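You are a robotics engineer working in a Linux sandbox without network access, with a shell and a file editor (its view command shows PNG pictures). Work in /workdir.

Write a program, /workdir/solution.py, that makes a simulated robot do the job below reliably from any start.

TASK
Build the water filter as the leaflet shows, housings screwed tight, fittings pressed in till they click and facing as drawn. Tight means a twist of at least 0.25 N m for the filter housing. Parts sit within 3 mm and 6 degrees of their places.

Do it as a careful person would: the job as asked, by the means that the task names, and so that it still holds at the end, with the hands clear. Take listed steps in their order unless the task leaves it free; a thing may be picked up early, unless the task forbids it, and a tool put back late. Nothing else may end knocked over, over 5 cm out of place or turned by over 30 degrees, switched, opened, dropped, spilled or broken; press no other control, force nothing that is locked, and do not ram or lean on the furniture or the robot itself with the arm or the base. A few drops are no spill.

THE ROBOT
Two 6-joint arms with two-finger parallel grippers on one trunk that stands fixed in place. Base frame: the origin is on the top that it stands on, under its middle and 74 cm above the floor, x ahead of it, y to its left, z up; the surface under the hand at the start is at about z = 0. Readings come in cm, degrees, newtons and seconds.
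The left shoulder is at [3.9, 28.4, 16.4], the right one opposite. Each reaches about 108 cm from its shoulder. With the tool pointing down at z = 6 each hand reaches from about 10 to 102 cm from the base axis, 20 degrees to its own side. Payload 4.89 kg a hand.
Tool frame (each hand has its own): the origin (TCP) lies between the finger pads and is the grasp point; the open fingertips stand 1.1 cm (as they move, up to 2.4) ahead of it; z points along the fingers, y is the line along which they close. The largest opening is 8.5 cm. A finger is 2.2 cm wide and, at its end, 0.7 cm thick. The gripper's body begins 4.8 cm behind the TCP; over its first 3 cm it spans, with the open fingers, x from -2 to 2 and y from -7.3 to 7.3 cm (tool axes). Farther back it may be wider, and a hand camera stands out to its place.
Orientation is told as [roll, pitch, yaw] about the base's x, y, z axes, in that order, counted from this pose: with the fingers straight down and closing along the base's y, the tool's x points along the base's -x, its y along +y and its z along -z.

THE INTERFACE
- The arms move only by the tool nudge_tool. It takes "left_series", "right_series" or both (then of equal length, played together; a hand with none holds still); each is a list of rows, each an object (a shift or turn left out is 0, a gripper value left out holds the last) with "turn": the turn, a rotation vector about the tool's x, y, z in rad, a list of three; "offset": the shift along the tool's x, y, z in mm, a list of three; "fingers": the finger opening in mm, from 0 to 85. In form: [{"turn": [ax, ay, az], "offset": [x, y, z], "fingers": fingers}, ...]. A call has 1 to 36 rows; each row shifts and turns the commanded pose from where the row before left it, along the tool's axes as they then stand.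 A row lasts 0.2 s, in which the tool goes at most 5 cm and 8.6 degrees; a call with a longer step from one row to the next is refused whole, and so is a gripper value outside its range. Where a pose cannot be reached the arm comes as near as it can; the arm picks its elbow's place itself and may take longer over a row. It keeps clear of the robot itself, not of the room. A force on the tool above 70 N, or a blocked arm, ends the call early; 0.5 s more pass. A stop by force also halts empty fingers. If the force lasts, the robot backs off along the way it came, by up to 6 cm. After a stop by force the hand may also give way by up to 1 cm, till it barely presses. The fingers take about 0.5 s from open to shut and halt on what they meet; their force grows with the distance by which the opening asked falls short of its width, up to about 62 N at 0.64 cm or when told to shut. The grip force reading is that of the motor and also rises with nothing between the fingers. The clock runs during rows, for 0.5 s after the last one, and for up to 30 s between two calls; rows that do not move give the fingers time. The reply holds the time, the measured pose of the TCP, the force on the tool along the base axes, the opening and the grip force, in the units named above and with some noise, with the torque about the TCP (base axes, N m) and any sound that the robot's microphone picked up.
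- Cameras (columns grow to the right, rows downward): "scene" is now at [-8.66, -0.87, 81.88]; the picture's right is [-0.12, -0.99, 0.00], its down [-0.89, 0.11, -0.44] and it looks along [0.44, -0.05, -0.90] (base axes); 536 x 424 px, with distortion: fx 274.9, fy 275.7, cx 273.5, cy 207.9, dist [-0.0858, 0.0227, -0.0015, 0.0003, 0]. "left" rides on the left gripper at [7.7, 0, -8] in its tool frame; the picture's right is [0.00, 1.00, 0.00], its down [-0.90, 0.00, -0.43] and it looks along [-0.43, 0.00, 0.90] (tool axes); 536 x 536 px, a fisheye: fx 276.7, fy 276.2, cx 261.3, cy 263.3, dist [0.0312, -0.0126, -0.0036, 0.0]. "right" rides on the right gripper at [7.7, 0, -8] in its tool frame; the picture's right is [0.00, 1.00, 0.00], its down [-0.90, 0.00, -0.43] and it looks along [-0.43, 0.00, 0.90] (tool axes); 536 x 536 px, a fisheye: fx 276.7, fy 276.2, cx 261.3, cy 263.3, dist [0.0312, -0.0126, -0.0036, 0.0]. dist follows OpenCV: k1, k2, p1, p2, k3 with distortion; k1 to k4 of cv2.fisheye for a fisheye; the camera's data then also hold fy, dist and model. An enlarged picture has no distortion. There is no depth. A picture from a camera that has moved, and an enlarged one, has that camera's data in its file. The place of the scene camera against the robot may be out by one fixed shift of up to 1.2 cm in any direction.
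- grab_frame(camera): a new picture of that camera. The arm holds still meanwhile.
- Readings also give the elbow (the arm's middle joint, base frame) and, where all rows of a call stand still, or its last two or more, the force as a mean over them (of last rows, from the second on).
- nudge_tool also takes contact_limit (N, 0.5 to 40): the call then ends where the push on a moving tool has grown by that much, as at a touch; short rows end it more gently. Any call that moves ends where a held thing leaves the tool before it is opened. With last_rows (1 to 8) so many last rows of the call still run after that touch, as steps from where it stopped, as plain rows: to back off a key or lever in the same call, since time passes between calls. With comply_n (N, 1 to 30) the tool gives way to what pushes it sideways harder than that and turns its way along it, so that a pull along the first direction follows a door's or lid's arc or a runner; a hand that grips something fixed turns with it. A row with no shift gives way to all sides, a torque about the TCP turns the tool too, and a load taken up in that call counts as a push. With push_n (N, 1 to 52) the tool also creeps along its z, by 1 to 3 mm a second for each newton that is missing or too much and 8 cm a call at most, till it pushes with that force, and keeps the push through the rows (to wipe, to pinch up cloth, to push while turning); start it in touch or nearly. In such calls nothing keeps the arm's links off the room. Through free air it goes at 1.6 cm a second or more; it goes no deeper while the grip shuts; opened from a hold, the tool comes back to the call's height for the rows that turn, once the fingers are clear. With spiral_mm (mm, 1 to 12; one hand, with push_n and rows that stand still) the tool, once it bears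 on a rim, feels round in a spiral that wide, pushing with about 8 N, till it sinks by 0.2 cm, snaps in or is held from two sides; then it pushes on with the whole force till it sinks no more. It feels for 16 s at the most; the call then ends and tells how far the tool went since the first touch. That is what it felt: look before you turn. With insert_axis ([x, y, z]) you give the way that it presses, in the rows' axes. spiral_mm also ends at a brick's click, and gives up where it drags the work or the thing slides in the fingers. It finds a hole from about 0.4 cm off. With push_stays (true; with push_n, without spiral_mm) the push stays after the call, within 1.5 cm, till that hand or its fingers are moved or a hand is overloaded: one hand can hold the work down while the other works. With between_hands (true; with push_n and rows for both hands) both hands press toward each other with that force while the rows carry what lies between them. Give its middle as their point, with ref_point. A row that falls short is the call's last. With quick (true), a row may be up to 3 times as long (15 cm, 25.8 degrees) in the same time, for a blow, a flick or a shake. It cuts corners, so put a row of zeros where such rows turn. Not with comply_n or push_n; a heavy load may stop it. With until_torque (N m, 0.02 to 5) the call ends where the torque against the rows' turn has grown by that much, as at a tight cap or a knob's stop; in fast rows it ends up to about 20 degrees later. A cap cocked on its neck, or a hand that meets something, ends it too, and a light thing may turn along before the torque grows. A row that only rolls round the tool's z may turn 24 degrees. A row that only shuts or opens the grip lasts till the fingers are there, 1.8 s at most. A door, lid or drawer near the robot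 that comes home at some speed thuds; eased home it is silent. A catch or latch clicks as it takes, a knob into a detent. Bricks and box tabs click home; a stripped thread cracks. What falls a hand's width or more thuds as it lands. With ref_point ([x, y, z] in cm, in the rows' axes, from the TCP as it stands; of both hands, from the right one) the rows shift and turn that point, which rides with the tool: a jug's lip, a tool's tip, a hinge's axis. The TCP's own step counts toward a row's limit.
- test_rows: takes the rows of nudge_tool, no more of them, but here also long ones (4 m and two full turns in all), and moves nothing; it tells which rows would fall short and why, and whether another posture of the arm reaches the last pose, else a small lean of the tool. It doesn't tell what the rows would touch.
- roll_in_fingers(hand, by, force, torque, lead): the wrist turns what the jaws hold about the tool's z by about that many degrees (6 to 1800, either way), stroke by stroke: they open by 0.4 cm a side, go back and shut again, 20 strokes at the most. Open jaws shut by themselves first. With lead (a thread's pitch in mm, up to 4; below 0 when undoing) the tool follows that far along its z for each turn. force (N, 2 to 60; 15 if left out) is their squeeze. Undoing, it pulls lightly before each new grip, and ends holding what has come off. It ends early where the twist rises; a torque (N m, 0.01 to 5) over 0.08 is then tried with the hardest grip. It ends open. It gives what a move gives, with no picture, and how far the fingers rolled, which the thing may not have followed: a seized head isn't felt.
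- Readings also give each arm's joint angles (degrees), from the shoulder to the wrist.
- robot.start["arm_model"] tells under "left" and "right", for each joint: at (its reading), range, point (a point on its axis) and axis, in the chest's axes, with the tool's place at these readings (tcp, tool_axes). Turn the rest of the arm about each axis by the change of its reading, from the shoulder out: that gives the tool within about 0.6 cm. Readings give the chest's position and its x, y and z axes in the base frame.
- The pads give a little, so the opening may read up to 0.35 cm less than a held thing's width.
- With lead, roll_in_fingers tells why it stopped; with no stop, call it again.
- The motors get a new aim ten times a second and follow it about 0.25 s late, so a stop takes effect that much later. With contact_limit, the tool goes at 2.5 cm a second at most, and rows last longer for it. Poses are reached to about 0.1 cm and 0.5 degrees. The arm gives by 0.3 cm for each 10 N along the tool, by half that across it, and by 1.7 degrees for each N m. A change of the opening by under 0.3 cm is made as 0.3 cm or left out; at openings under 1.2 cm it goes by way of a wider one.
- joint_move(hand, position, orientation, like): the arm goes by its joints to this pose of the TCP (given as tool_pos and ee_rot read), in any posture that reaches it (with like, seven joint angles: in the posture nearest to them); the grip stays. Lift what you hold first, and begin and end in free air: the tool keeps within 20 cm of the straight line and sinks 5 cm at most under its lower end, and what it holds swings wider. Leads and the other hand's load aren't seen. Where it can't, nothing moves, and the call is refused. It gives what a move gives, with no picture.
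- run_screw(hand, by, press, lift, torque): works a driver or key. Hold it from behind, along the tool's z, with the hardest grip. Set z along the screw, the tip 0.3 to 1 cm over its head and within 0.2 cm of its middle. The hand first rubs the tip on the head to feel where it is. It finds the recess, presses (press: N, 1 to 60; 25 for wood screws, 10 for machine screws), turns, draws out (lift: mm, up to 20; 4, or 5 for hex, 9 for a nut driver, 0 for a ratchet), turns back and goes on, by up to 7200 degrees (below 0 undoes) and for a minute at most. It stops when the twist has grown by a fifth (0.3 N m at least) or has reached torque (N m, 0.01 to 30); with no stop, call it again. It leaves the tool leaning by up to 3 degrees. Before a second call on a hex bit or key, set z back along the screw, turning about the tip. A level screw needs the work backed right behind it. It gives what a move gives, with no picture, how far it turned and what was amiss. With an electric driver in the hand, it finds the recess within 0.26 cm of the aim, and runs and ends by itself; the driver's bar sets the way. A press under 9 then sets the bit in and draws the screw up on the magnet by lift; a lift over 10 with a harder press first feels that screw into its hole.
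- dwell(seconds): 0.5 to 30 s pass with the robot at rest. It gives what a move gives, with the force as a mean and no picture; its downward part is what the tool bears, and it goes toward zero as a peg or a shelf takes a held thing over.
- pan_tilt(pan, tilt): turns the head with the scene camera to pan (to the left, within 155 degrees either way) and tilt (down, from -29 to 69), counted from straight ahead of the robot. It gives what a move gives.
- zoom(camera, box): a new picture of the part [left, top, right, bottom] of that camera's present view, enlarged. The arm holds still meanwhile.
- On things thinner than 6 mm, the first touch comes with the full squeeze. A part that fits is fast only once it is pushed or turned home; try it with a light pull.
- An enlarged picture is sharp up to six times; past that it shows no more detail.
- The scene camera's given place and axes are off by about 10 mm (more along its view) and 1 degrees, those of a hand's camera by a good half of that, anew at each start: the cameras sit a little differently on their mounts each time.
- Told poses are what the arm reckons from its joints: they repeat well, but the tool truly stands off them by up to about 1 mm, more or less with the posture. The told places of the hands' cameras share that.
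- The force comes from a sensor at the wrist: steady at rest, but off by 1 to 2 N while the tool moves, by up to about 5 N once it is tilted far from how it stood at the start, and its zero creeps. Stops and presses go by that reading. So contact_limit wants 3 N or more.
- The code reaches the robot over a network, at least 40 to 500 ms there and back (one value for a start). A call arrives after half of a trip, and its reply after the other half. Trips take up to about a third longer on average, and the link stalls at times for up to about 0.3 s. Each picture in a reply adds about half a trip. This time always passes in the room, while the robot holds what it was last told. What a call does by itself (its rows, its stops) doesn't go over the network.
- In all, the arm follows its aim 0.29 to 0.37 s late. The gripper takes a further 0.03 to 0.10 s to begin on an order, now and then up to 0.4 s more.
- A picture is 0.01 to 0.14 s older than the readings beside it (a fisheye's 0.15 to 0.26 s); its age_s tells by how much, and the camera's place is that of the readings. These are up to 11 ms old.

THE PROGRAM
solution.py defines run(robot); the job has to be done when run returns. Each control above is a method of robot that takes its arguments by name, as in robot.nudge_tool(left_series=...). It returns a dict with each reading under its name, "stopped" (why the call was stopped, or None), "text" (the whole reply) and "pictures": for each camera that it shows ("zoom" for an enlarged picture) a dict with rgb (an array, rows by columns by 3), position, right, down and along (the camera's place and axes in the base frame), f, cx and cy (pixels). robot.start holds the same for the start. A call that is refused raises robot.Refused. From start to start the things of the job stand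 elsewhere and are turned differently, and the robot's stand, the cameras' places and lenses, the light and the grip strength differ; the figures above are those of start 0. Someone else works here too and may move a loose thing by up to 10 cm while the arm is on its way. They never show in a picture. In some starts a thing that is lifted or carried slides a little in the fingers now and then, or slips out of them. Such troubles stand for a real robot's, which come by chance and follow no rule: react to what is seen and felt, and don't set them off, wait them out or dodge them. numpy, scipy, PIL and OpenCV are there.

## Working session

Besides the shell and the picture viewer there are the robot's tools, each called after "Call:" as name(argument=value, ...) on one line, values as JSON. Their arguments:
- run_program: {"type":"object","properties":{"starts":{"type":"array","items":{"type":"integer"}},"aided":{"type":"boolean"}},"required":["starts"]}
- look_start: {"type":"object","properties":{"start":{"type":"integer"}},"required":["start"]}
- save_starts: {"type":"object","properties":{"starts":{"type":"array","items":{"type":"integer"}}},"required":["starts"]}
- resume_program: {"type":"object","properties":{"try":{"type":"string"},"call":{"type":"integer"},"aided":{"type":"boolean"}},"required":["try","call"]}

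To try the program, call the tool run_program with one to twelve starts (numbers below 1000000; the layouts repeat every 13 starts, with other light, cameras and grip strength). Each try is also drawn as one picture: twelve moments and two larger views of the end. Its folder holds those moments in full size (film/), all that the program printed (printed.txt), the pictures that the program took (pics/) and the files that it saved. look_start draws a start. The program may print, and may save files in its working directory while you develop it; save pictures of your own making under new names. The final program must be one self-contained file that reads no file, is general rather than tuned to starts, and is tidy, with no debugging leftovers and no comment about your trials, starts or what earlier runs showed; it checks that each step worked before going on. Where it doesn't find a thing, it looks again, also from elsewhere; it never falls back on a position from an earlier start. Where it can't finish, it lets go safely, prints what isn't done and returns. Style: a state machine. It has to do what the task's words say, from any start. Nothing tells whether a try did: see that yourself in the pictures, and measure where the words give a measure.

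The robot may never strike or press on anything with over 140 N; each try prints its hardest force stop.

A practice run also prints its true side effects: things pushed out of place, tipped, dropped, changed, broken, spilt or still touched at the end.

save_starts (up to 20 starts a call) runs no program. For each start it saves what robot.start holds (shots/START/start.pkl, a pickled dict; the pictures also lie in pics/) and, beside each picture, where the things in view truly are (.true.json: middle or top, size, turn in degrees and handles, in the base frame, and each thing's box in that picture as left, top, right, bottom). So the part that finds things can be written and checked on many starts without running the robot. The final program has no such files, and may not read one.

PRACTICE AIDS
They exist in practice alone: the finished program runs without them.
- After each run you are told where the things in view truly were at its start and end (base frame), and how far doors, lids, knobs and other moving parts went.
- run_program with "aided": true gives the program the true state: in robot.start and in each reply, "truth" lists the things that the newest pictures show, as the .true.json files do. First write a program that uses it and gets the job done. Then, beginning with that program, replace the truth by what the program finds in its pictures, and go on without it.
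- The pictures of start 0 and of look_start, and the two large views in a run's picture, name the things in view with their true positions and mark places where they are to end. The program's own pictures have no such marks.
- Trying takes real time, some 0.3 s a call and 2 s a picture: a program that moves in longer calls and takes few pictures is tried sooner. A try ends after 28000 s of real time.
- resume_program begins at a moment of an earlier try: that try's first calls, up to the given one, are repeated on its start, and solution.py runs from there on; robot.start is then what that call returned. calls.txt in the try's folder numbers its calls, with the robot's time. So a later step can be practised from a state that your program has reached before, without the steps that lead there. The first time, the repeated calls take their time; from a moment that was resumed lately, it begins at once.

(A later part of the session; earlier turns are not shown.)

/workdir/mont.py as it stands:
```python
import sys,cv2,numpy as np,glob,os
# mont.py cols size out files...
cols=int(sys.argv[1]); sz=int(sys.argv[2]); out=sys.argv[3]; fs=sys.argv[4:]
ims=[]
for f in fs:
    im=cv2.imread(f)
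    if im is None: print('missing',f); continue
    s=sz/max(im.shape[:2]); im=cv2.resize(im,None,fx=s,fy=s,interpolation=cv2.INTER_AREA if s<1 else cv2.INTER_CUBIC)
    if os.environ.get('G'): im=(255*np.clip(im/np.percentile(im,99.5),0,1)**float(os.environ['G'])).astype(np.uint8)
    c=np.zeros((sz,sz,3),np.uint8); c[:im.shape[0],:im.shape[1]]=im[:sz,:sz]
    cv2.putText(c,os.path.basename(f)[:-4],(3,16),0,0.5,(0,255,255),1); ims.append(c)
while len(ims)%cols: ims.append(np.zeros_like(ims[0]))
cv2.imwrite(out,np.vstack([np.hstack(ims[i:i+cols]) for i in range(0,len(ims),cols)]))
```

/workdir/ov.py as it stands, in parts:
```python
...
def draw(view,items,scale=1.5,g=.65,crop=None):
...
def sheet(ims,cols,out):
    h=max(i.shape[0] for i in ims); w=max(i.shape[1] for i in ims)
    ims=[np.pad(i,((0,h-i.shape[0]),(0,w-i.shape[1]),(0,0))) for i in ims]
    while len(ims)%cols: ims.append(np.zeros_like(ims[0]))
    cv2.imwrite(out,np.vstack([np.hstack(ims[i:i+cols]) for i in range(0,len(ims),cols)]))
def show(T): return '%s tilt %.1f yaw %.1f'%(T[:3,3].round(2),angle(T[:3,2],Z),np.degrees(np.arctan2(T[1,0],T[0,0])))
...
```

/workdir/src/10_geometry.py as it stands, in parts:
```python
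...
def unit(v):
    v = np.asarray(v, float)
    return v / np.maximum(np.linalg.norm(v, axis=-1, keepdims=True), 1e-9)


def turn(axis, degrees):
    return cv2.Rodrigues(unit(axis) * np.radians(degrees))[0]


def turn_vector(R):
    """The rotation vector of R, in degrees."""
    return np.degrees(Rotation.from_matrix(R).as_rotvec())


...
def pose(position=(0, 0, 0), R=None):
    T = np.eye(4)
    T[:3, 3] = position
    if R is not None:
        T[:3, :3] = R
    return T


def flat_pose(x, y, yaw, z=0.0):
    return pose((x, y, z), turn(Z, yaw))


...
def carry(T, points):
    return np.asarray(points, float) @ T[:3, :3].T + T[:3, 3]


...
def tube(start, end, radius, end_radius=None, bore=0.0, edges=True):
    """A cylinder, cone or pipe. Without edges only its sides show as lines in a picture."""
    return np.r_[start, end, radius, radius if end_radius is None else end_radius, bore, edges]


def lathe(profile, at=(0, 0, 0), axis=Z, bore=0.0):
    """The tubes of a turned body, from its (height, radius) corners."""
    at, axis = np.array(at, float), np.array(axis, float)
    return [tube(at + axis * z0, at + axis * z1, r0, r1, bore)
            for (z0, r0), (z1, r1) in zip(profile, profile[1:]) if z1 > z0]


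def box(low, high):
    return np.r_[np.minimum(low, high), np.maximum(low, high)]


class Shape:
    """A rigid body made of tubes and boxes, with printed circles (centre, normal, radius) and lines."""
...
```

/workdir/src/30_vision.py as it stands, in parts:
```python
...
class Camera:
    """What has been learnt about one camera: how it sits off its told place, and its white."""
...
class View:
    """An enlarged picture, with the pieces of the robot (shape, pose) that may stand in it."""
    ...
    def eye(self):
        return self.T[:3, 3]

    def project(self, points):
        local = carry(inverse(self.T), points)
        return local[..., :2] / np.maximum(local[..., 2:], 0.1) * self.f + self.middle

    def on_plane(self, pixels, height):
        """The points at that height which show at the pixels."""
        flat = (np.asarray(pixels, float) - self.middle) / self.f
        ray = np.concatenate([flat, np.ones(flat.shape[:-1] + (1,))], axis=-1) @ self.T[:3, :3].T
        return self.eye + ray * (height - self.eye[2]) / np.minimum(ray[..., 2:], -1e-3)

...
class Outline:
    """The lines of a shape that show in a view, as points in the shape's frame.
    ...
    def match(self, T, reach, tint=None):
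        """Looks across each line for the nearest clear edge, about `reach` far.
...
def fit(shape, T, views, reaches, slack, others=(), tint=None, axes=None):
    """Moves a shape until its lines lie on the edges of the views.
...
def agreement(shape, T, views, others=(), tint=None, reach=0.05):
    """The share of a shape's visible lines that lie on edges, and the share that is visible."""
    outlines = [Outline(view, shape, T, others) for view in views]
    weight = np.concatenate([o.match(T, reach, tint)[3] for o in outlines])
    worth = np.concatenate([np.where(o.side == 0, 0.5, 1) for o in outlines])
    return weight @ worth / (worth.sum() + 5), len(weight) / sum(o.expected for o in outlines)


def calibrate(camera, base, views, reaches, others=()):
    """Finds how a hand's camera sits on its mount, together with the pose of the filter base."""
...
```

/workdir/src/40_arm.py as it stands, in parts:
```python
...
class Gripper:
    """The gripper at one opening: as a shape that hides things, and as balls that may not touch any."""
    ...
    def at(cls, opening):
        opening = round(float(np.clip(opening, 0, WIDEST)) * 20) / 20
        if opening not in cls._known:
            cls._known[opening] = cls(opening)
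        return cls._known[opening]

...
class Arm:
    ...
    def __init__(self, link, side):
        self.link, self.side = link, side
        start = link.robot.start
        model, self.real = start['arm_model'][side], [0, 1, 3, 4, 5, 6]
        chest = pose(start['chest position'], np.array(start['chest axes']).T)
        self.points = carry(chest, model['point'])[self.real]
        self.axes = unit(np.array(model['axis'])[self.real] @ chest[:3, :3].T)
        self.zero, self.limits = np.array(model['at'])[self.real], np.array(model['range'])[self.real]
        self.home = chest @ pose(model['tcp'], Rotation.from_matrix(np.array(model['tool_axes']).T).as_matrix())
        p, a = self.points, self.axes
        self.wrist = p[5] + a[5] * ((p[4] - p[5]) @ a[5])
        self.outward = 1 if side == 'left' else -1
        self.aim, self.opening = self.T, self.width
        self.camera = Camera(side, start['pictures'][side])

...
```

View /workdir/v/a.png

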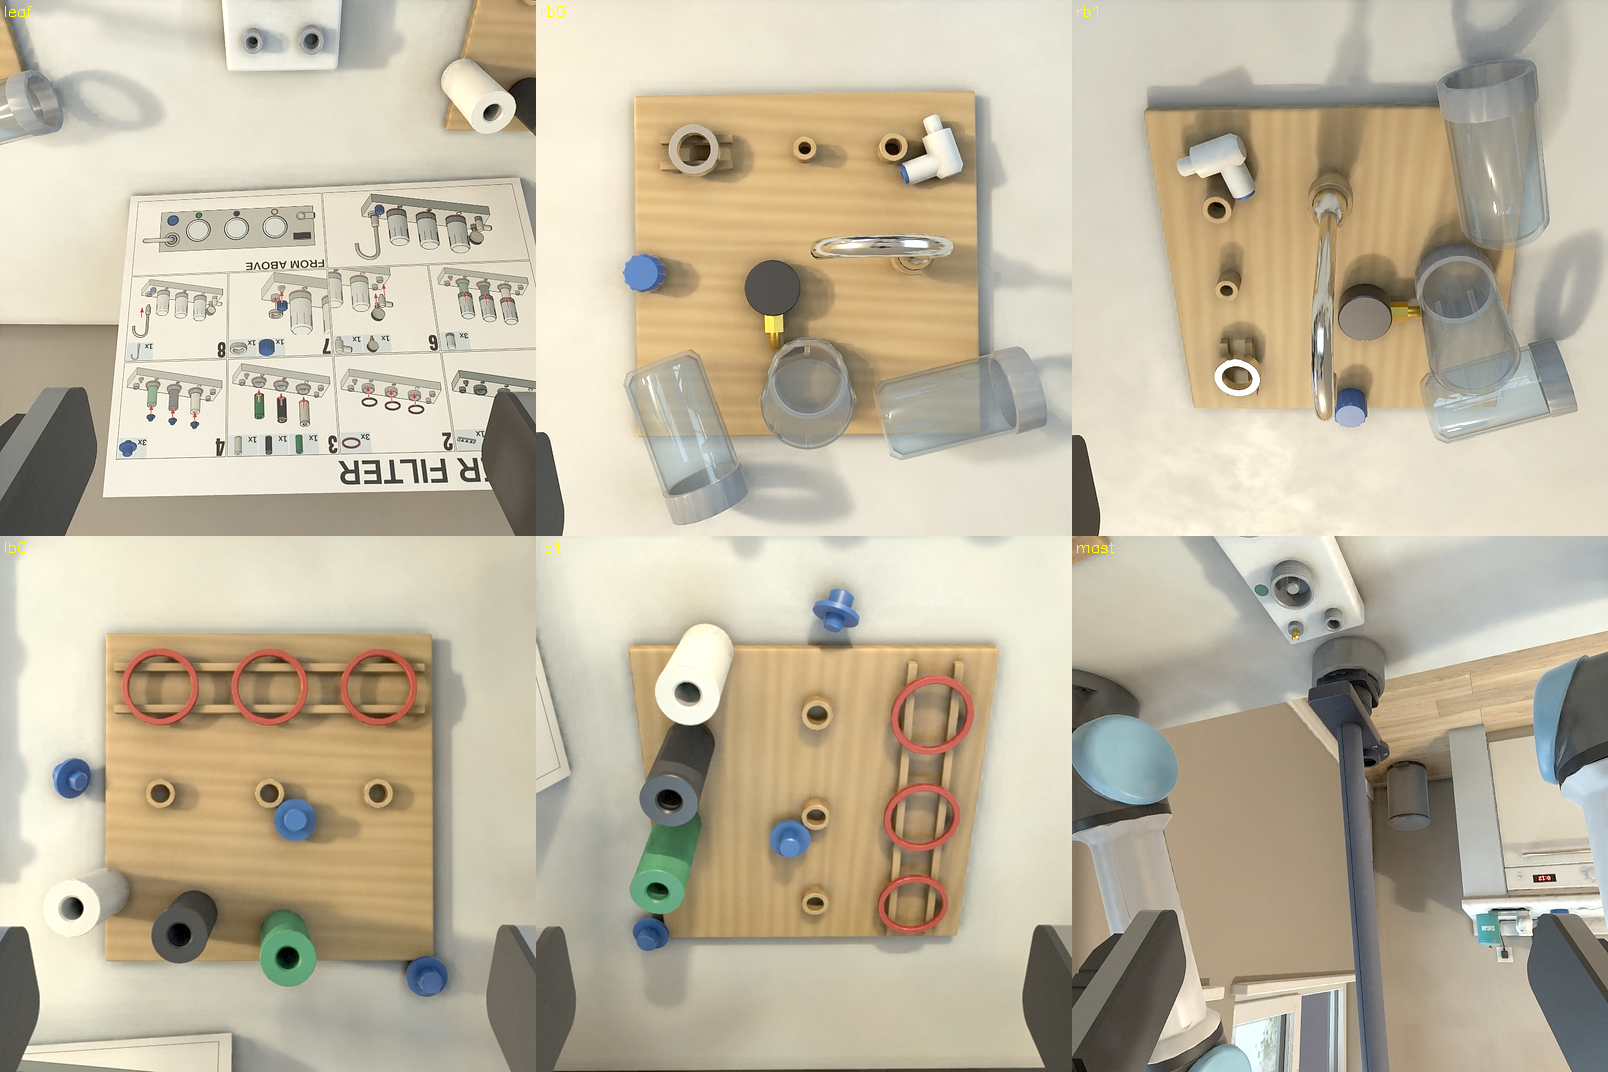

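```bash
cd /workdir; cat > m7.py <<'E'
exec(open('/workdir/ov.py').read())
log=pickle.load(open('runs/008_start7/log.pkl','rb')); st=pickle.load(open('shots/7/start.pkl','rb'))
cams={h:Camera(h,st['pictures'][h]) for h in('left','right')}
V={l['name']:View(cams[l['hand']],l['pic'],[(Gripper.at(l['w']).shape,l['T'][l['hand']])]) for l in log}
L={l['name']:l for l in log}
B={}
for h,pre in(('right','b'),('left','lbase')):
    B[h]=calibrate(cams[h],flat_pose(25.7,-.1,-179),[V[pre+str(i)] for i in range(8)],[.6,.4,.25,.15,.08,.05,.04])
def rect(v,O,ex,ey,xr,yr,ppc,g=.7,grid=1):
    xs=np.arange(xr[0],xr[1],1/ppc); ys=np.arange(yr[1],yr[0],-1/ppc)
    P=np.array(O)+xs[None,:,None]*np.array(ex)+ys[:,None,None]*np.array(ey)
    u=v.project(P).astype(np.float32)
    im=cv2.remap(v.rgb[...,::-1],u[...,0],u[...,1],cv2.INTER_CUBIC)
    im=(255*np.clip(im/np.percentile(im,99.5),0,1)**g).astype(np.uint8); ov=im.copy()
    for x in np.arange(np.ceil(xr[0]/grid)*grid,xr[1],grid):
        k=int(round((x-xr[0])*ppc)); ov[:,k:k+1]=(0,0,255) if x==0 else (0,255,0); cv2.putText(ov,'%g'%x,(k+2,12),0,.4,(0,0,255),1)
    for y in np.arange(np.ceil(yr[0]/grid)*grid,yr[1],grid):
        k=int(round((yr[1]-y)*ppc)); ov[k:k+1]=(0,0,255) if y==0 else (0,255,0); cv2.putText(ov,'%g'%y,(2,k-2),0,.4,(0,0,255),1)
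    return cv2.addWeighted(im,.55,ov,.45,0)
def tri(obs):
    A=np.zeros((3,3));b=np.zeros(3)
    for v,u in obs:
        d=unit(v.T[:3,:3]@np.r_[(np.array(u)-v.middle)/v.f,1]); M=np.eye(3)-np.outer(d,d); A+=M;b+=M@v.eye
    return np.linalg.solve(A,b)
def measure(make,p,T,views,slack,reaches=(.2,.1,.06,.04),free=None,others=(),tint=None):
    """refines named dims p (dict) of make(**p) and the pose"""
    p=dict(p); free=list(p) if free is None else free
    for r in reaches:
        for it in range(2):
            T=fit(make(**p),T,views,[r],slack,others,tint)
            for k in free:
                def sc(x):
                    s=make(**{**p,k:x}); t=0;n=0
                    for v in views:
                        _,_,m,w=Outline(v,s,T,others).match(T,r,tint); t+=(w*np.exp(-.5*(m/(.6*r))**2)).sum(); n+=len(w)
                    return t/n
                xs=p[k]+r*np.linspace(-1,1,7); ys=np.array([sc(x) for x in xs]); w=np.exp((ys-ys.max())/max(np.ptp(ys),1e-3)*5); p[k]=float(xs@w/w.sum())
    return {k:round(v,3) for k,v in p.items()},T
if __name__=='__main__':
    for h in B: print(h,show(B[h]),cams[h].fix[:3,3],turn_vector(cams[h].fix[:3,:3]))
    for t in json.load(open(glob.glob('shots/7/pics/*scene*.true.json')[0]))['things'] if 0 else []: print(t)
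    sheet([rect(V['rb0'],[38,-35,1],X,Y,(-14,14),(-14,16),28),rect(V['lb0'],[38,28,1],X,Y,(-14,14),(-14,16),28)],2,'v/a.png')
E
python3 m7.py; ls shots/7/pics; python3 -c "
import json;d=json.load(open('/workdir/shots/7/pics/000_scene.true.json'))
for t in d: print(t)" | cut -c1-200
```

```text
right [25.71 -0.04  0.  ] tilt 0.0 yaw -178.7 [-0.37  -0.214  1.41 ] [ 0.116 -0.402 -0.521]
left [25.65 -0.15  0.  ] tilt 0.0 yaw -178.8 [-0.005  0.145 -0.643] [0.437 0.574 0.007]
000_left.json
000_left.png
000_left.true.json
000_right.json
000_right.png
000_right.true.json
000_scene.json
000_scene.png
000_scene.true.json
time_s
things
```

View /workdir/v/a.png

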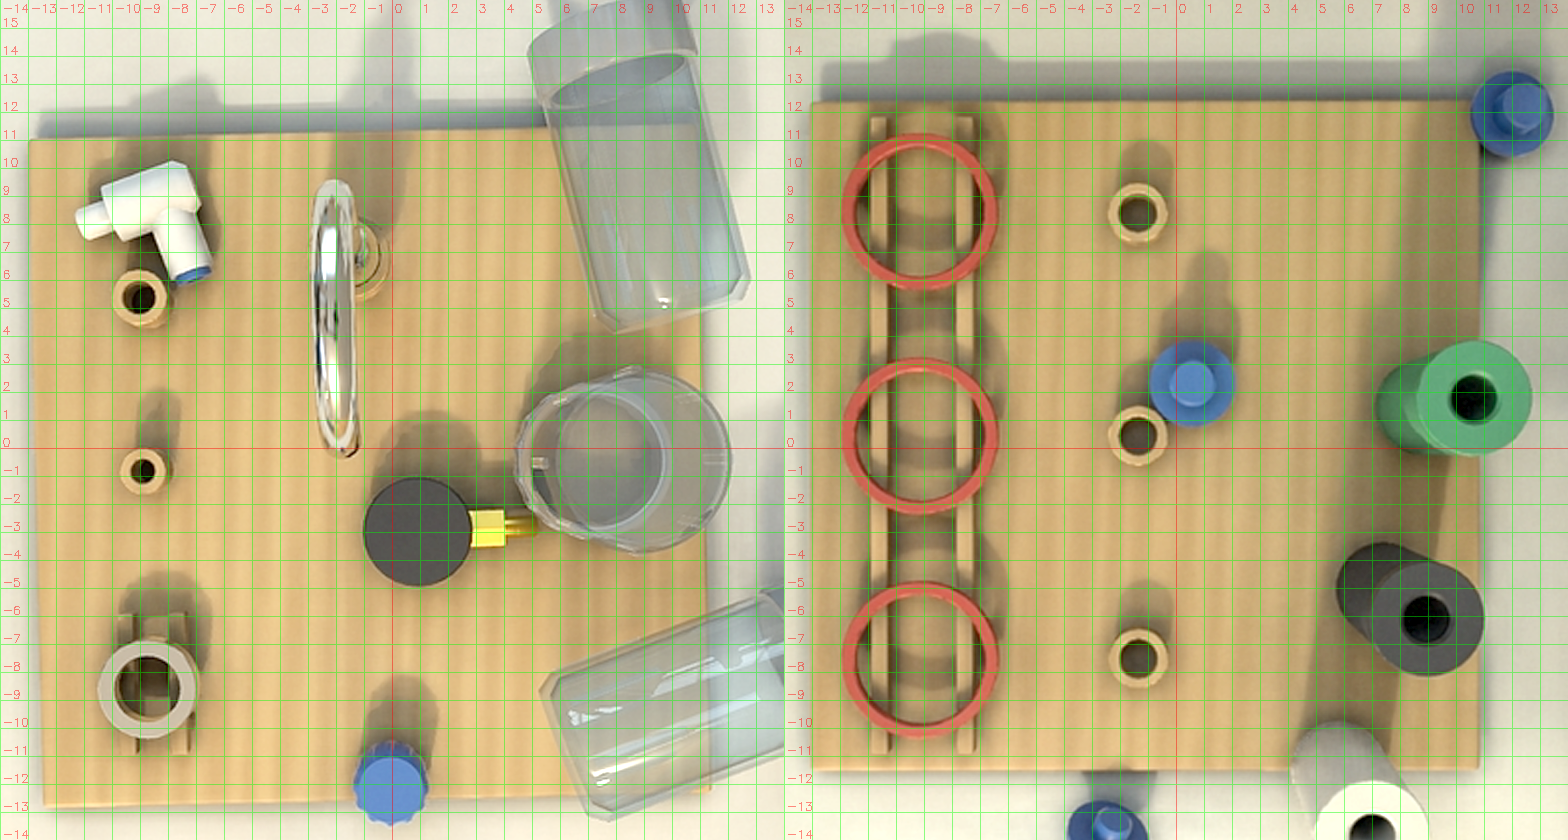

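```bash
cd /workdir; python3 -c "
import json;d=json.load(open('/workdir/shots/7/pics/000_scene.true.json'))
for t in d['things']: print(t['name'],t['centre'],t['size'],t.get('yaw'),t.get('tilt'))" | cut -c1-200
cat > m7b.py <<'E'
exec(open('/workdir/m7.py').read().split("if __name__")[0])
def lb(h=11.9,top=1.,rx=-7.8,rg=1.5,rw=.25,rl=11.1,rt=1.8,hx=0,hp=7.8,hr=1.,hb=.65,ht=2.3):
    return Shape([tube((hx,y,top),(hx,y,ht),hr,bore=hb) for y in(-hp,0,hp)],[box((-h,-h,0),(h,h,top))]+[box((rx+s*rg-rw,-rl,top),(rx+s*rg+rw,rl,rt)) for s in(-1,1)],box_edges=True)
import inspect
def dfl(f): return {k:v.default for k,v in inspect.signature(f).parameters.items()}
vs=[V['lb%d'%i] for i in range(3)]
p,T=measure(lb,dfl(lb),flat_pose(36.85,28.45,0),vs,[1,1,0,0,0,3],reaches=(.2,.1,.06)); print(p,show(T))
ims=[draw(v,[(lb(**p),T)],1) for v in vs]
def rb(h=11.9,top=1.,cx=-7.8,cy=-7.5,rg=.95,rw=.25,rl=2.5,rt=1.8,ex=-7.8,ey=5.9,er=1.,eb=.58,et=2.6,gx=-7.8,gy=0,gr=.8,gb=.43,gt=2.6,sx=-.3,sy=7.3,sr=1.3,st=3):
    return Shape([tube((ex,ey,top),(ex,ey,et),er,bore=eb),tube((gx,gy,top),(gx,gy,gt),gr,bore=gb),tube((sx,sy,top),(sx,sy,st),sr)],[box((-h,-h,0),(h,h,top))]+[box((cx+s*rg-rw,cy-rl,top),(cx+s*rg+rw,cy+rl,rt)) for s in(-1,1)],box_edges=True)
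vs=[V['rb%d'%i] for i in range(3)]
p,T=measure(rb,dfl(rb),flat_pose(37.2,-35.65,1.3),vs,[1,1,0,0,0,3],reaches=(.3,.15,.08)); print(p,show(T))
ims+=[draw(v,[(rb(**p),T)],1) for v in vs]
sheet(ims,3,'v/a.png')
E
time python3 m7b.py
```

```text
water filter base [25.7, -0.1, 2.5] [34.0, 9.6, 5.0] -179.0 0
red gasket [29.2, 36.3, 2.1] [5.3, 5.3, 0.5] -90.0 0
white filter cartridge [43.9, 16.6, 5.3] [3.3, 3.3, 8.5] -32.0 0
blue cartridge plug [38.7, 30.3, 2.2] [3.0, 2.9, 2.3] -80.0 0
red gasket [29.2, 28.5, 2.1] [5.3, 5.3, 0.5] -90.0 0
black filter cartridge [45.5, 23.0, 5.3] [3.3, 3.3, 8.5] 46.0 0
blue cartridge plug [50.2, 39.9, 1.2] [3.0, 2.9, 2.3] -160.0 7
red gasket [29.2, 20.7, 2.1] [5.3, 5.3, 0.5] -90.0 0
green filter cartridge [46.9, 29.5, 5.3] [3.3, 3.3, 8.5] -104.0 0
blue cartridge plug [35.6, 14.1, 1.2] [3.0, 2.9, 2.3] 159.0 122
filter housing [46.4, -25.8, 3.7] [5.3, 5.3, 10.0] -82.0 90
filter housing [45.0, -35.5, 6.0] [5.3, 5.3, 10.0] -89.0 0
filter housing [48.4, -43.6, 3.7] [5.3, 5.3, 10.0] 59.0 90
inlet elbow [29.4, -27.5, 1.9] [4.1, 2.0, 4.2] 110.0 90
pressure gauge [40.0, -37.9, 1.9] [3.8, 1.8, 6.1] -88.0 90
filter spout [36.6, -31.6, 9.6] [7.6, 2.0, 16.6] -89.0 1
{'h': 11.966, 'top': 0.959, 'rx': -7.792, 'rg': 1.497, 'rw': 0.281, 'rl': 11.104, 'rt': 1.802, 'hx': -0.198, 'hp': 7.798, 'hr': 1.015, 'hb': 0.658, 'ht': 2.005} [36.85 28.45  0.  ] tilt 0.0 yaw 0.1
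{'h': 11.947, 'top': 1.035, 'cx': -7.73, 'cy': -7.417, 'rg': 0.91, 'rw': 0.372, 'rl': 2.342, 'rt': 1.641, 'ex': -7.787, 'ey': 5.993, 'er': 0.925, 'eb': 0.565, 'et': 2.645, 'gx': -7.788, 'gy': 0.006, 'gr': 0.769, 'gb': 0.41, 'gt': 2.672, 'sx': -0.465, 'sy': 7.275, 'sr': 1.119, 'st': 2.835} [ 37.19 -35.63   0.  ] tilt 0.0 yaw 1.3
real	0m30.579s
user	0m30.481s
sys	0m0.271s
```

View /workdir/v/a.png

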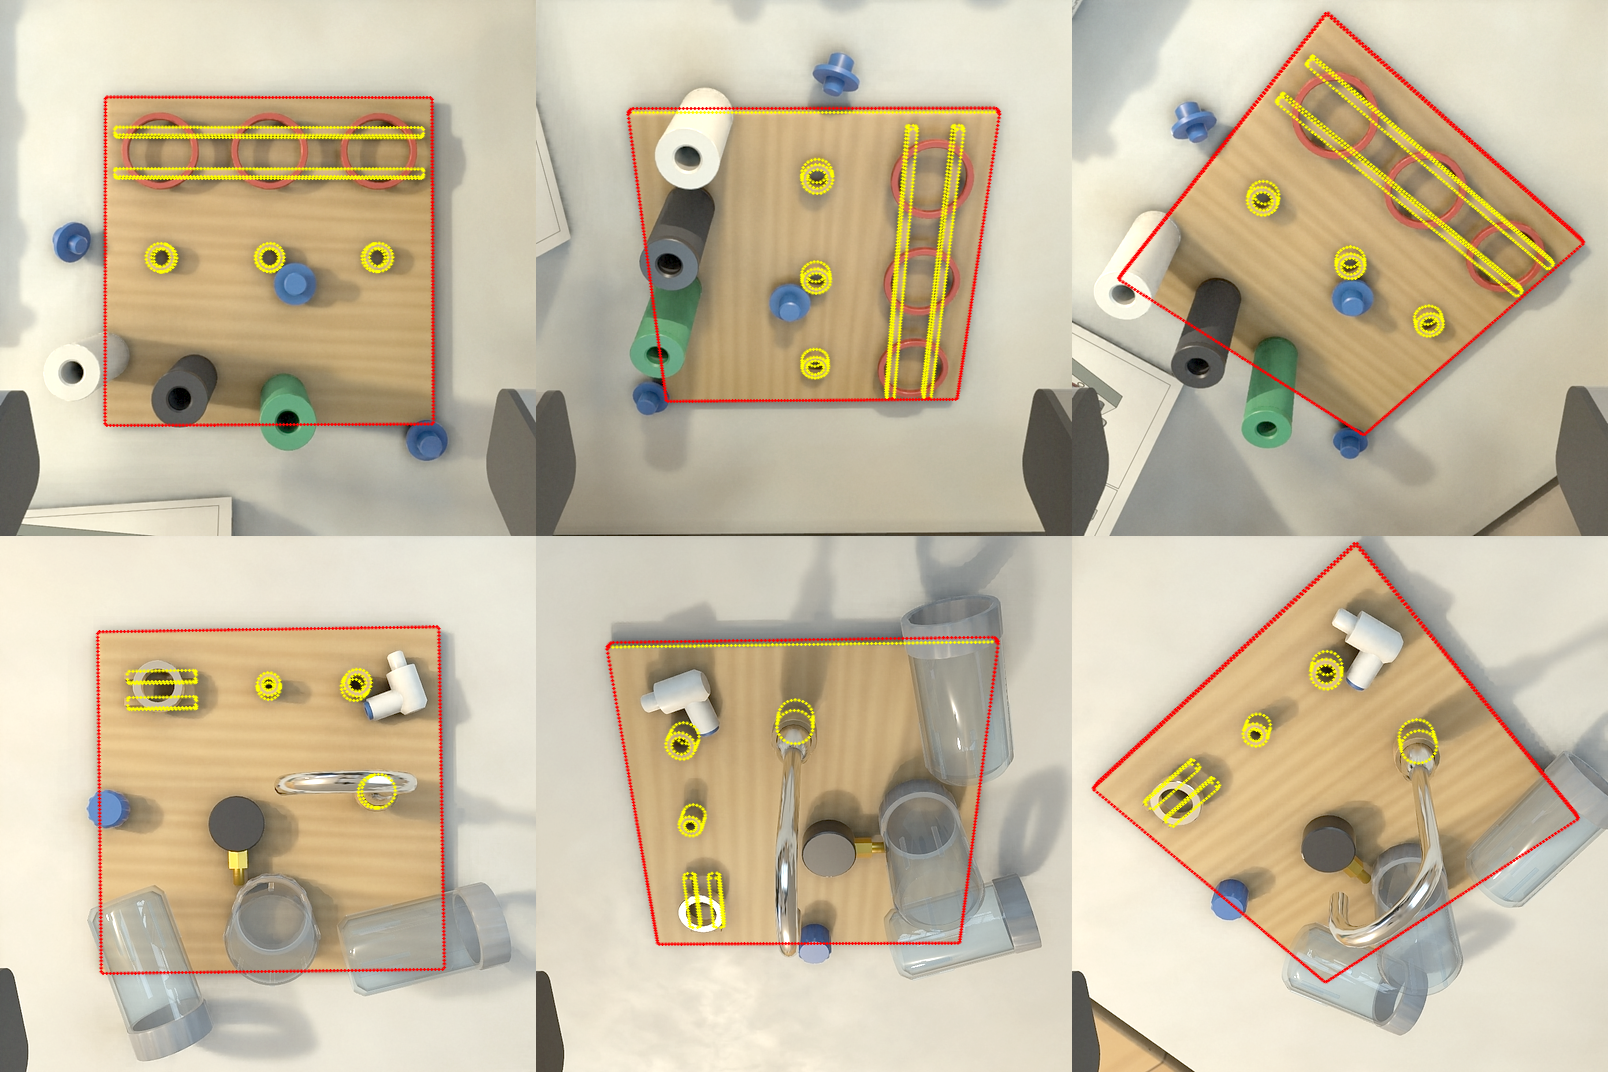

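```bash
cd /workdir; R=runs/008_start7; S=runs/006_start11; U=runs/007_start12; G=0.7 python3 mont.py 5 320 v/a.png $R/elbow0.png $R/elbow1.png $S/elbow0.png $S/elbow1.png $S/elbow2.png $R/gauge0.png $R/gauge1.png $S/gauge0.png $S/gauge1.png $S/gauge2.png $R/plug0.png $R/plug1.png $U/plug1.png $S/knob0.png $S/knob1.png $R/spout2.png $S/spout1.png $S/spout2.png $S/collar1.png $S/hous1.png
```

```text
(no output)
```

View /workdir/v/a.png

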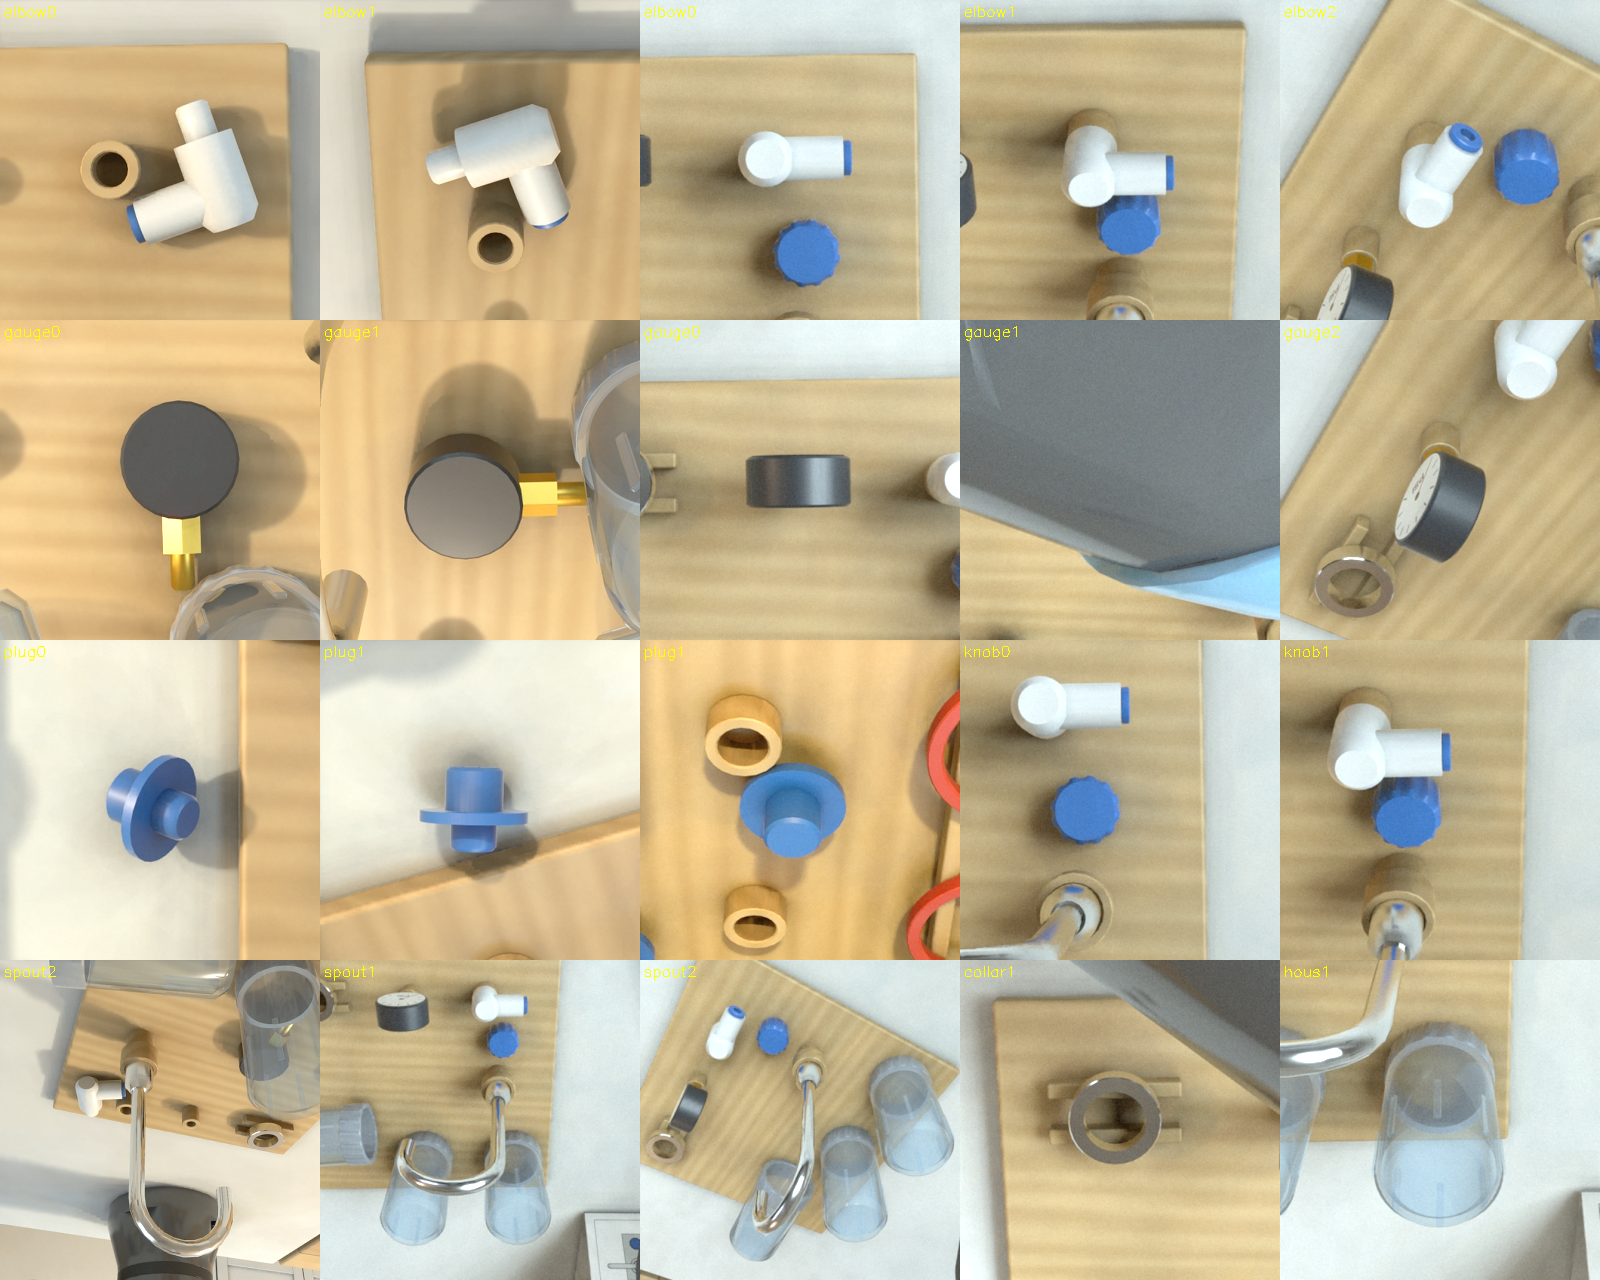

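```bash
cd /workdir; cat > m7c.py <<'E'
exec(open('/workdir/m7.py').read().split("if __name__")[0])
import inspect
def dfl(f): return {k:v.default for k,v in inspect.signature(f).parameters.items()}
def lying(c,heading,roll,mid,tilt=90):
    R=turn(Z,heading)@turn(Y,tilt)@turn(Z,roll); return pose(np.array(c)-R@np.array(mid),R)
ims=[]
def go(name,f,T,vs,slack,w,free=None,reaches=(.2,.1,.06,.04),tint=None,cv=None):
    T=fit(f(),T,vs,[.5,.3,.2],slack,tint=tint)
    p,T=measure(f,dfl(f),T,vs,slack,reaches=reaches,free=free,tint=tint); print(name,p,show(T),carry(T,f(**p).centre),agreement(f(**p),T,vs))
    for v in (cv or vs): ims.append(draw(v,[(f(**p),T)],crop=(carry(T,f(**p).centre),w,400)))
def elbow(sr=.55,sl=1.3,br=1.,ct=3.8,cr=.7,pz=2.9,pr=.78,pl=2.9,kr=.6):
    return Shape(lathe([(0,sr-.1),(.1,sr),(sl,sr),(sl,br),(ct,br),(4.2,cr)])+[tube((.7,0,pz),(pl,0,pz),pr,edges=False),tube((pl-.01,0,pz),(pl,0,pz),pr),tube((pl,0,pz),(3.1,0,pz),kr)],step=.15)
go('elbow',elbow,lying([29.4,-27.5,2.0],20,-90,[1.05,0,2.1]),[V['elbow0'],V['elbow1'],V['rb2'],V['spout2']],[1,1,.05,5,5,20],7,cv=[V['elbow0'],V['elbow1'],V['spout2']])
def gauge(sr=.4,sl=1.3,hr=.6,dr=1.9,th=.9):
    return Shape(lathe([(0,sr),(sl,sr),(sl,hr)])+[tube((0,0,sl),(0,0,2.5),hr,edges=False),tube((-th,0,4.2),(th,0,4.2),dr)],step=.15)
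go('gauge',gauge,lying([40,-37.9,1.9],182,0,[0,0,3.05]),[V['gauge0'],V['gauge1'],V['rb2']],[1,1,.05,1,1,20],8)
def plug(sr=.62,sl=1.,fr=1.5,ft=1.3,kr=.78):
    return Shape(lathe([(0,sr-.1),(.1,sr),(sl,sr),(sl,fr),(ft,fr),(ft,kr),(2.22,kr),(2.3,kr-.08)]),step=.12)
go('plug',plug,lying([35.6,14.1,1.2],-110,0,[0,0,1.15],122),[V['plug0'],V['plug1'],V['lb1']],[1,1,.5,20,20,20],5,tint=(-1,0,1))
def spout(r=.55,fr=1.,f0=2.,f1=3.2,f2=3.7,R=3.,top=13.1,end=11.5):
    a=np.radians(np.arange(0,181,20)); P=[(0,0,f2)]+[(R-R*np.cos(t),0,top+R*np.sin(t)) for t in a]+[(2*R,0,end)]
    return Shape(lathe([(f0,fr),(f1,fr),(f2,r)])+[tube(p,q,r,edges=False) for p,q in zip(P,P[1:])],circles=[(np.array(P[-1]),Z,r)])
go('spout',spout,pose([36.55,-28.4,1.3],turn(Z,-89)),[V['spout2'],V['spout1'],V['rb1'],V['rb2']],[1,1,.02,2,2,10],22,reaches=(.3,.2,.1,.06),cv=[V['spout2'],V['spout1'],V['rb2']])
sheet(ims,4,'v/a.png')
E
time python3 m7c.py
```

```text
elbow {'sr': 0.555, 'sl': 1.205, 'br': 1.004, 'ct': 4.173, 'cr': 0.691, 'pz': 3.078, 'pr': 0.787, 'pl': 2.81, 'kr': 0.601} [ 27.13 -27.22   2.09] tilt 89.7 yaw -69.9 [ 29.461 -27.479   2.013] (np.float64(0.855392869686487), np.float64(1.0))
gauge {'sr': 0.312, 'sl': 1.201, 'hr': 0.693, 'dr': 1.879, 'th': 0.802} [ 43.07 -37.75   1.95] tilt 89.5 yaw -129.3 [ 40.027 -37.821   1.975] (np.float64(0.9001884849168565), np.float64(1.0))
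plug {'sr': 0.603, 'sl': 0.837, 'fr': 1.481, 'ft': 1.143, 'kr': 0.787} [35.86 15.    1.88] tilt 121.5 yaw 69.7 [35.509 14.088  1.281] (np.float64(0.8923686937868659), np.float64(1.0))
spout {'r': 0.487, 'fr': 1.017, 'f0': 2.592, 'f1': 3.133, 'f2': 4.223, 'R': 2.991, 'top': 13.162, 'end': 11.733} [ 36.55 -28.63   1.36] tilt 1.1 yaw -88.7 [ 36.62  -31.541  10.896] (np.float64(0.8395152172561766), np.float64(1.0))/workdir/src/10_geometry.py:138: RuntimeWarning: invalid value encountered in scalar divide
  cos = (r0 + (r1 - r0) * height / length) / max(np.linalg.norm(out), 1e-6)

real	0m16.794s
user	0m16.734s
sys	0m0.244s
```

View /workdir/v/a.png

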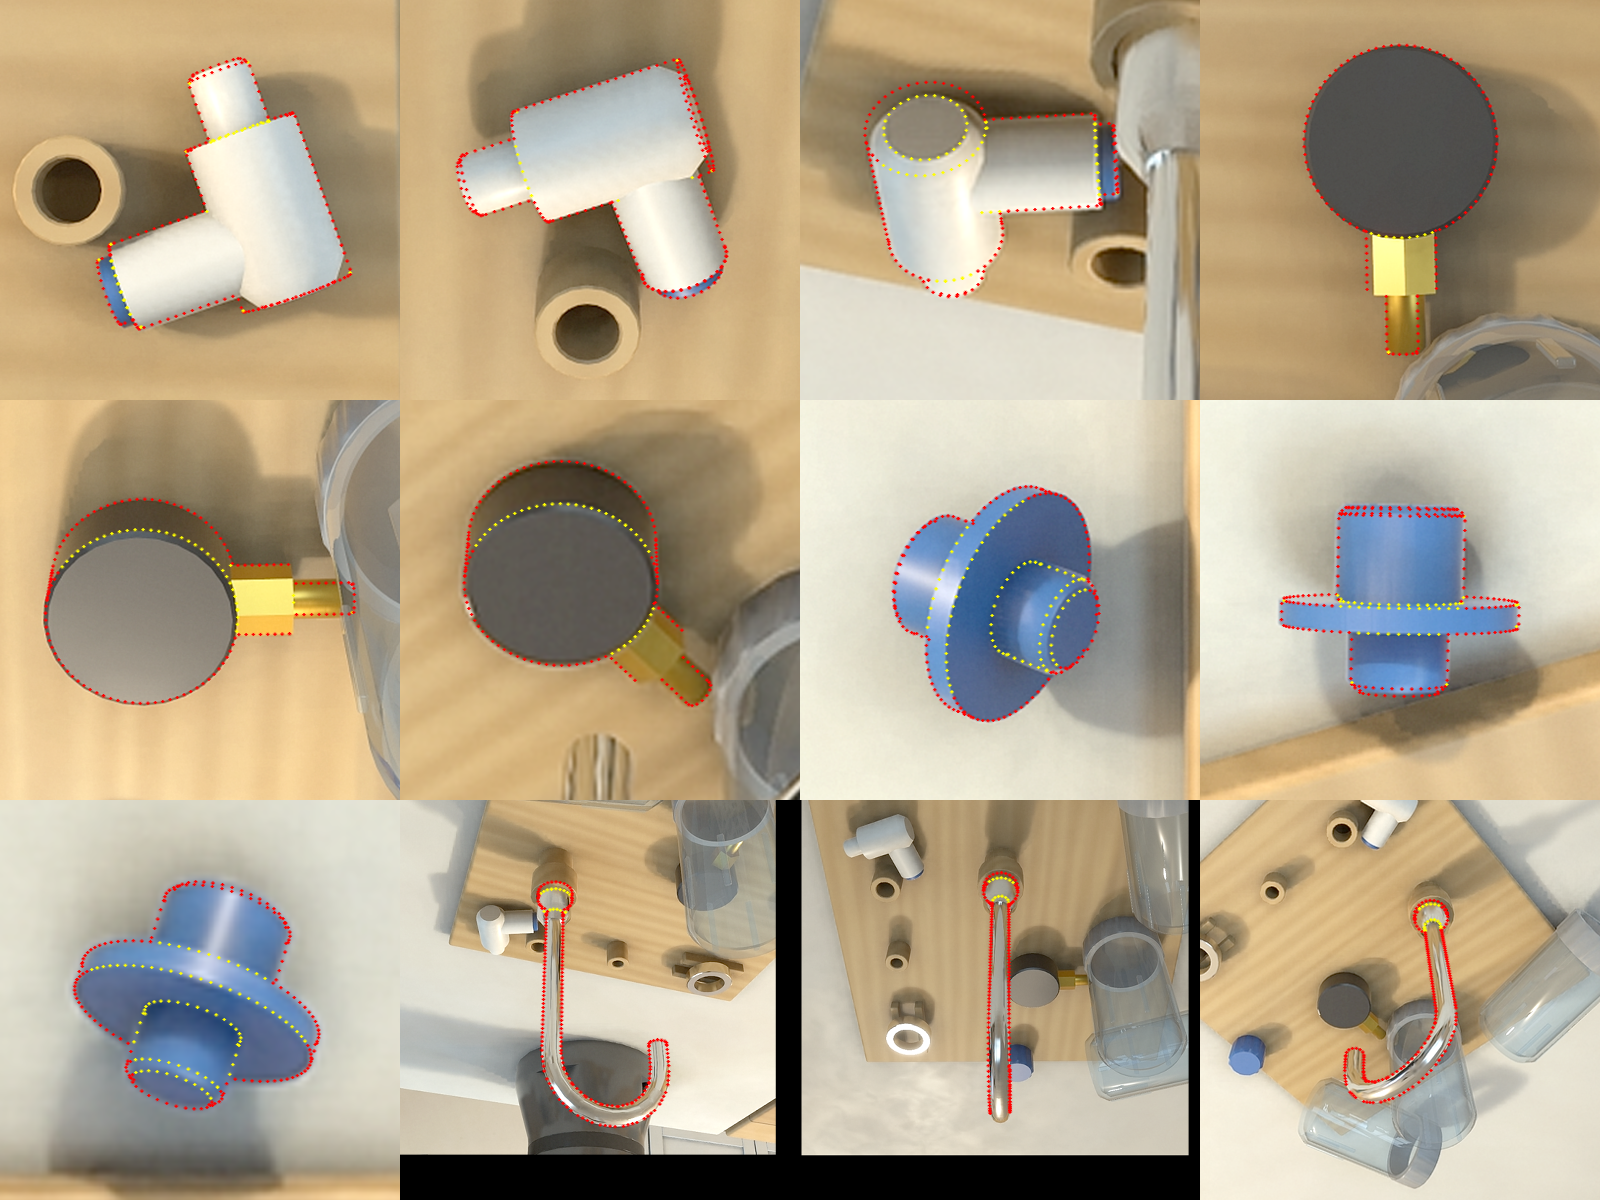

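```bash
cd /workdir; cat > m7d.py <<'E'
exec(open('/workdir/m7c.py').read().split("def elbow")[0])
def housing(cr=2.65,cl=2.,br=2.5,ct=9.5,tr=2.1,bo=2.25):
    return Shape(lathe([(0,cr),(cl,cr)],bore=bo)+lathe([(cl,br),(ct,br),(10,tr)]),step=.2)
vs=[V['rb0'],V['rb1'],V['rb2']]
go('h1',housing,lying([48.4,-43.6,3.6],59+90+55,0,[0,0,5]),vs,[1,1,.3,5,5,20],14)
go('h2',housing,lying([46.4,-25.8,3.6],-75,0,[0,0,5]),vs,[1,1,.3,5,5,20],14)
def knob(r=1.22,h=2.,):
    return Shape(lathe([(0,r),(h-.15,r),(h,r-.15)]),step=.15)
c=V['rb0'].on_plane((107,272),3)
go('knob',knob,pose(c*[1,1,0]+[0,0,1]),vs+[V['spout1']],[1,1,.01,0,0,0],5,tint=(-1,0,1),cv=vs)
def collar(r=1.65,b=1.15,h=.9):
    return Shape(lathe([(0,r),(h,r)],bore=b),step=.15)
c=V['rb0'].on_plane((157,148),2.7)
go('collar',collar,pose(c*[1,1,0]+[0,0,1.8]),vs+[V['spout2']],[1,1,.01,0,0,0],6,cv=[V['rb0'],V['rb1'],V['spout2']])
def cart(r=1.65,b=.7,h=8.5):
    return Shape(lathe([(0,r),(h,r)],bore=b),step=.15)
vs=[V['lb0'],V['lb1'],V['lb2']]
go('cart',cart,pose([46.9,29.5,1]),vs,[1,1,.01,0,0,0],10,cv=vs[:2])
def gask(r=2.65,b=2.25,h=.5):
    return Shape(lathe([(0,r),(h,r)],bore=b),step=.15)
go('gask',gask,pose([29.2,28.5,1.8]),vs,[1,1,.01,0,0,0],7,cv=vs[:2],tint=(1,-1,0))
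sheet(ims,4,'v/a.png')
E
time python3 m7d.py
```

```text
h1 {'cr': 2.529, 'cl': 1.983, 'br': 2.53, 'ct': 9.478, 'tr': 2.17, 'bo': 2.441} [ 53.1  -41.76   3.86] tilt 89.8 yaw -116.3 [ 48.41  -43.496   3.88 ] (np.float64(0.7360036894967812), np.float64(1.0))
h2 {'cr': 2.597, 'cl': 1.865, 'br': 2.489, 'ct': 9.432, 'tr': 2.136, 'bo': 2.469} [ 45.04 -20.93   3.63] tilt 89.6 yaw -82.5 [ 46.235 -25.79    3.67 ] (np.float64(0.7503157771175142), np.float64(1.0))
knob {'r': 1.258, 'h': 1.953} [ 37.96 -46.76   1.01] tilt 0.0 yaw -0.0 [ 37.963 -46.761   1.982] (np.float64(0.7975615555320869), np.float64(1.0))
collar {'r': 1.659, 'b': 1.13, 'h': 0.998} [ 29.58 -43.29   1.82] tilt 0.0 yaw -0.0 [ 29.577 -43.294   2.322] (np.float64(0.8561100801044232), np.float64(1.0))
cart {'r': 1.673, 'b': 0.676, 'h': 8.452} [46.77 29.48  1.  ] tilt 0.0 yaw 0.0 [46.769 29.482  5.222] (np.float64(0.9009156424782991), np.float64(1.0))
gask {'r': 2.713, 'b': 2.257, 'h': 0.517} [29.07 28.44  1.81] tilt 0.0 yaw 0.0 [29.07  28.443  2.072] (np.float64(0.8820349262355055), np.float64(1.0))
real	0m9.892s
user	0m9.817s
sys	0m0.288s
```

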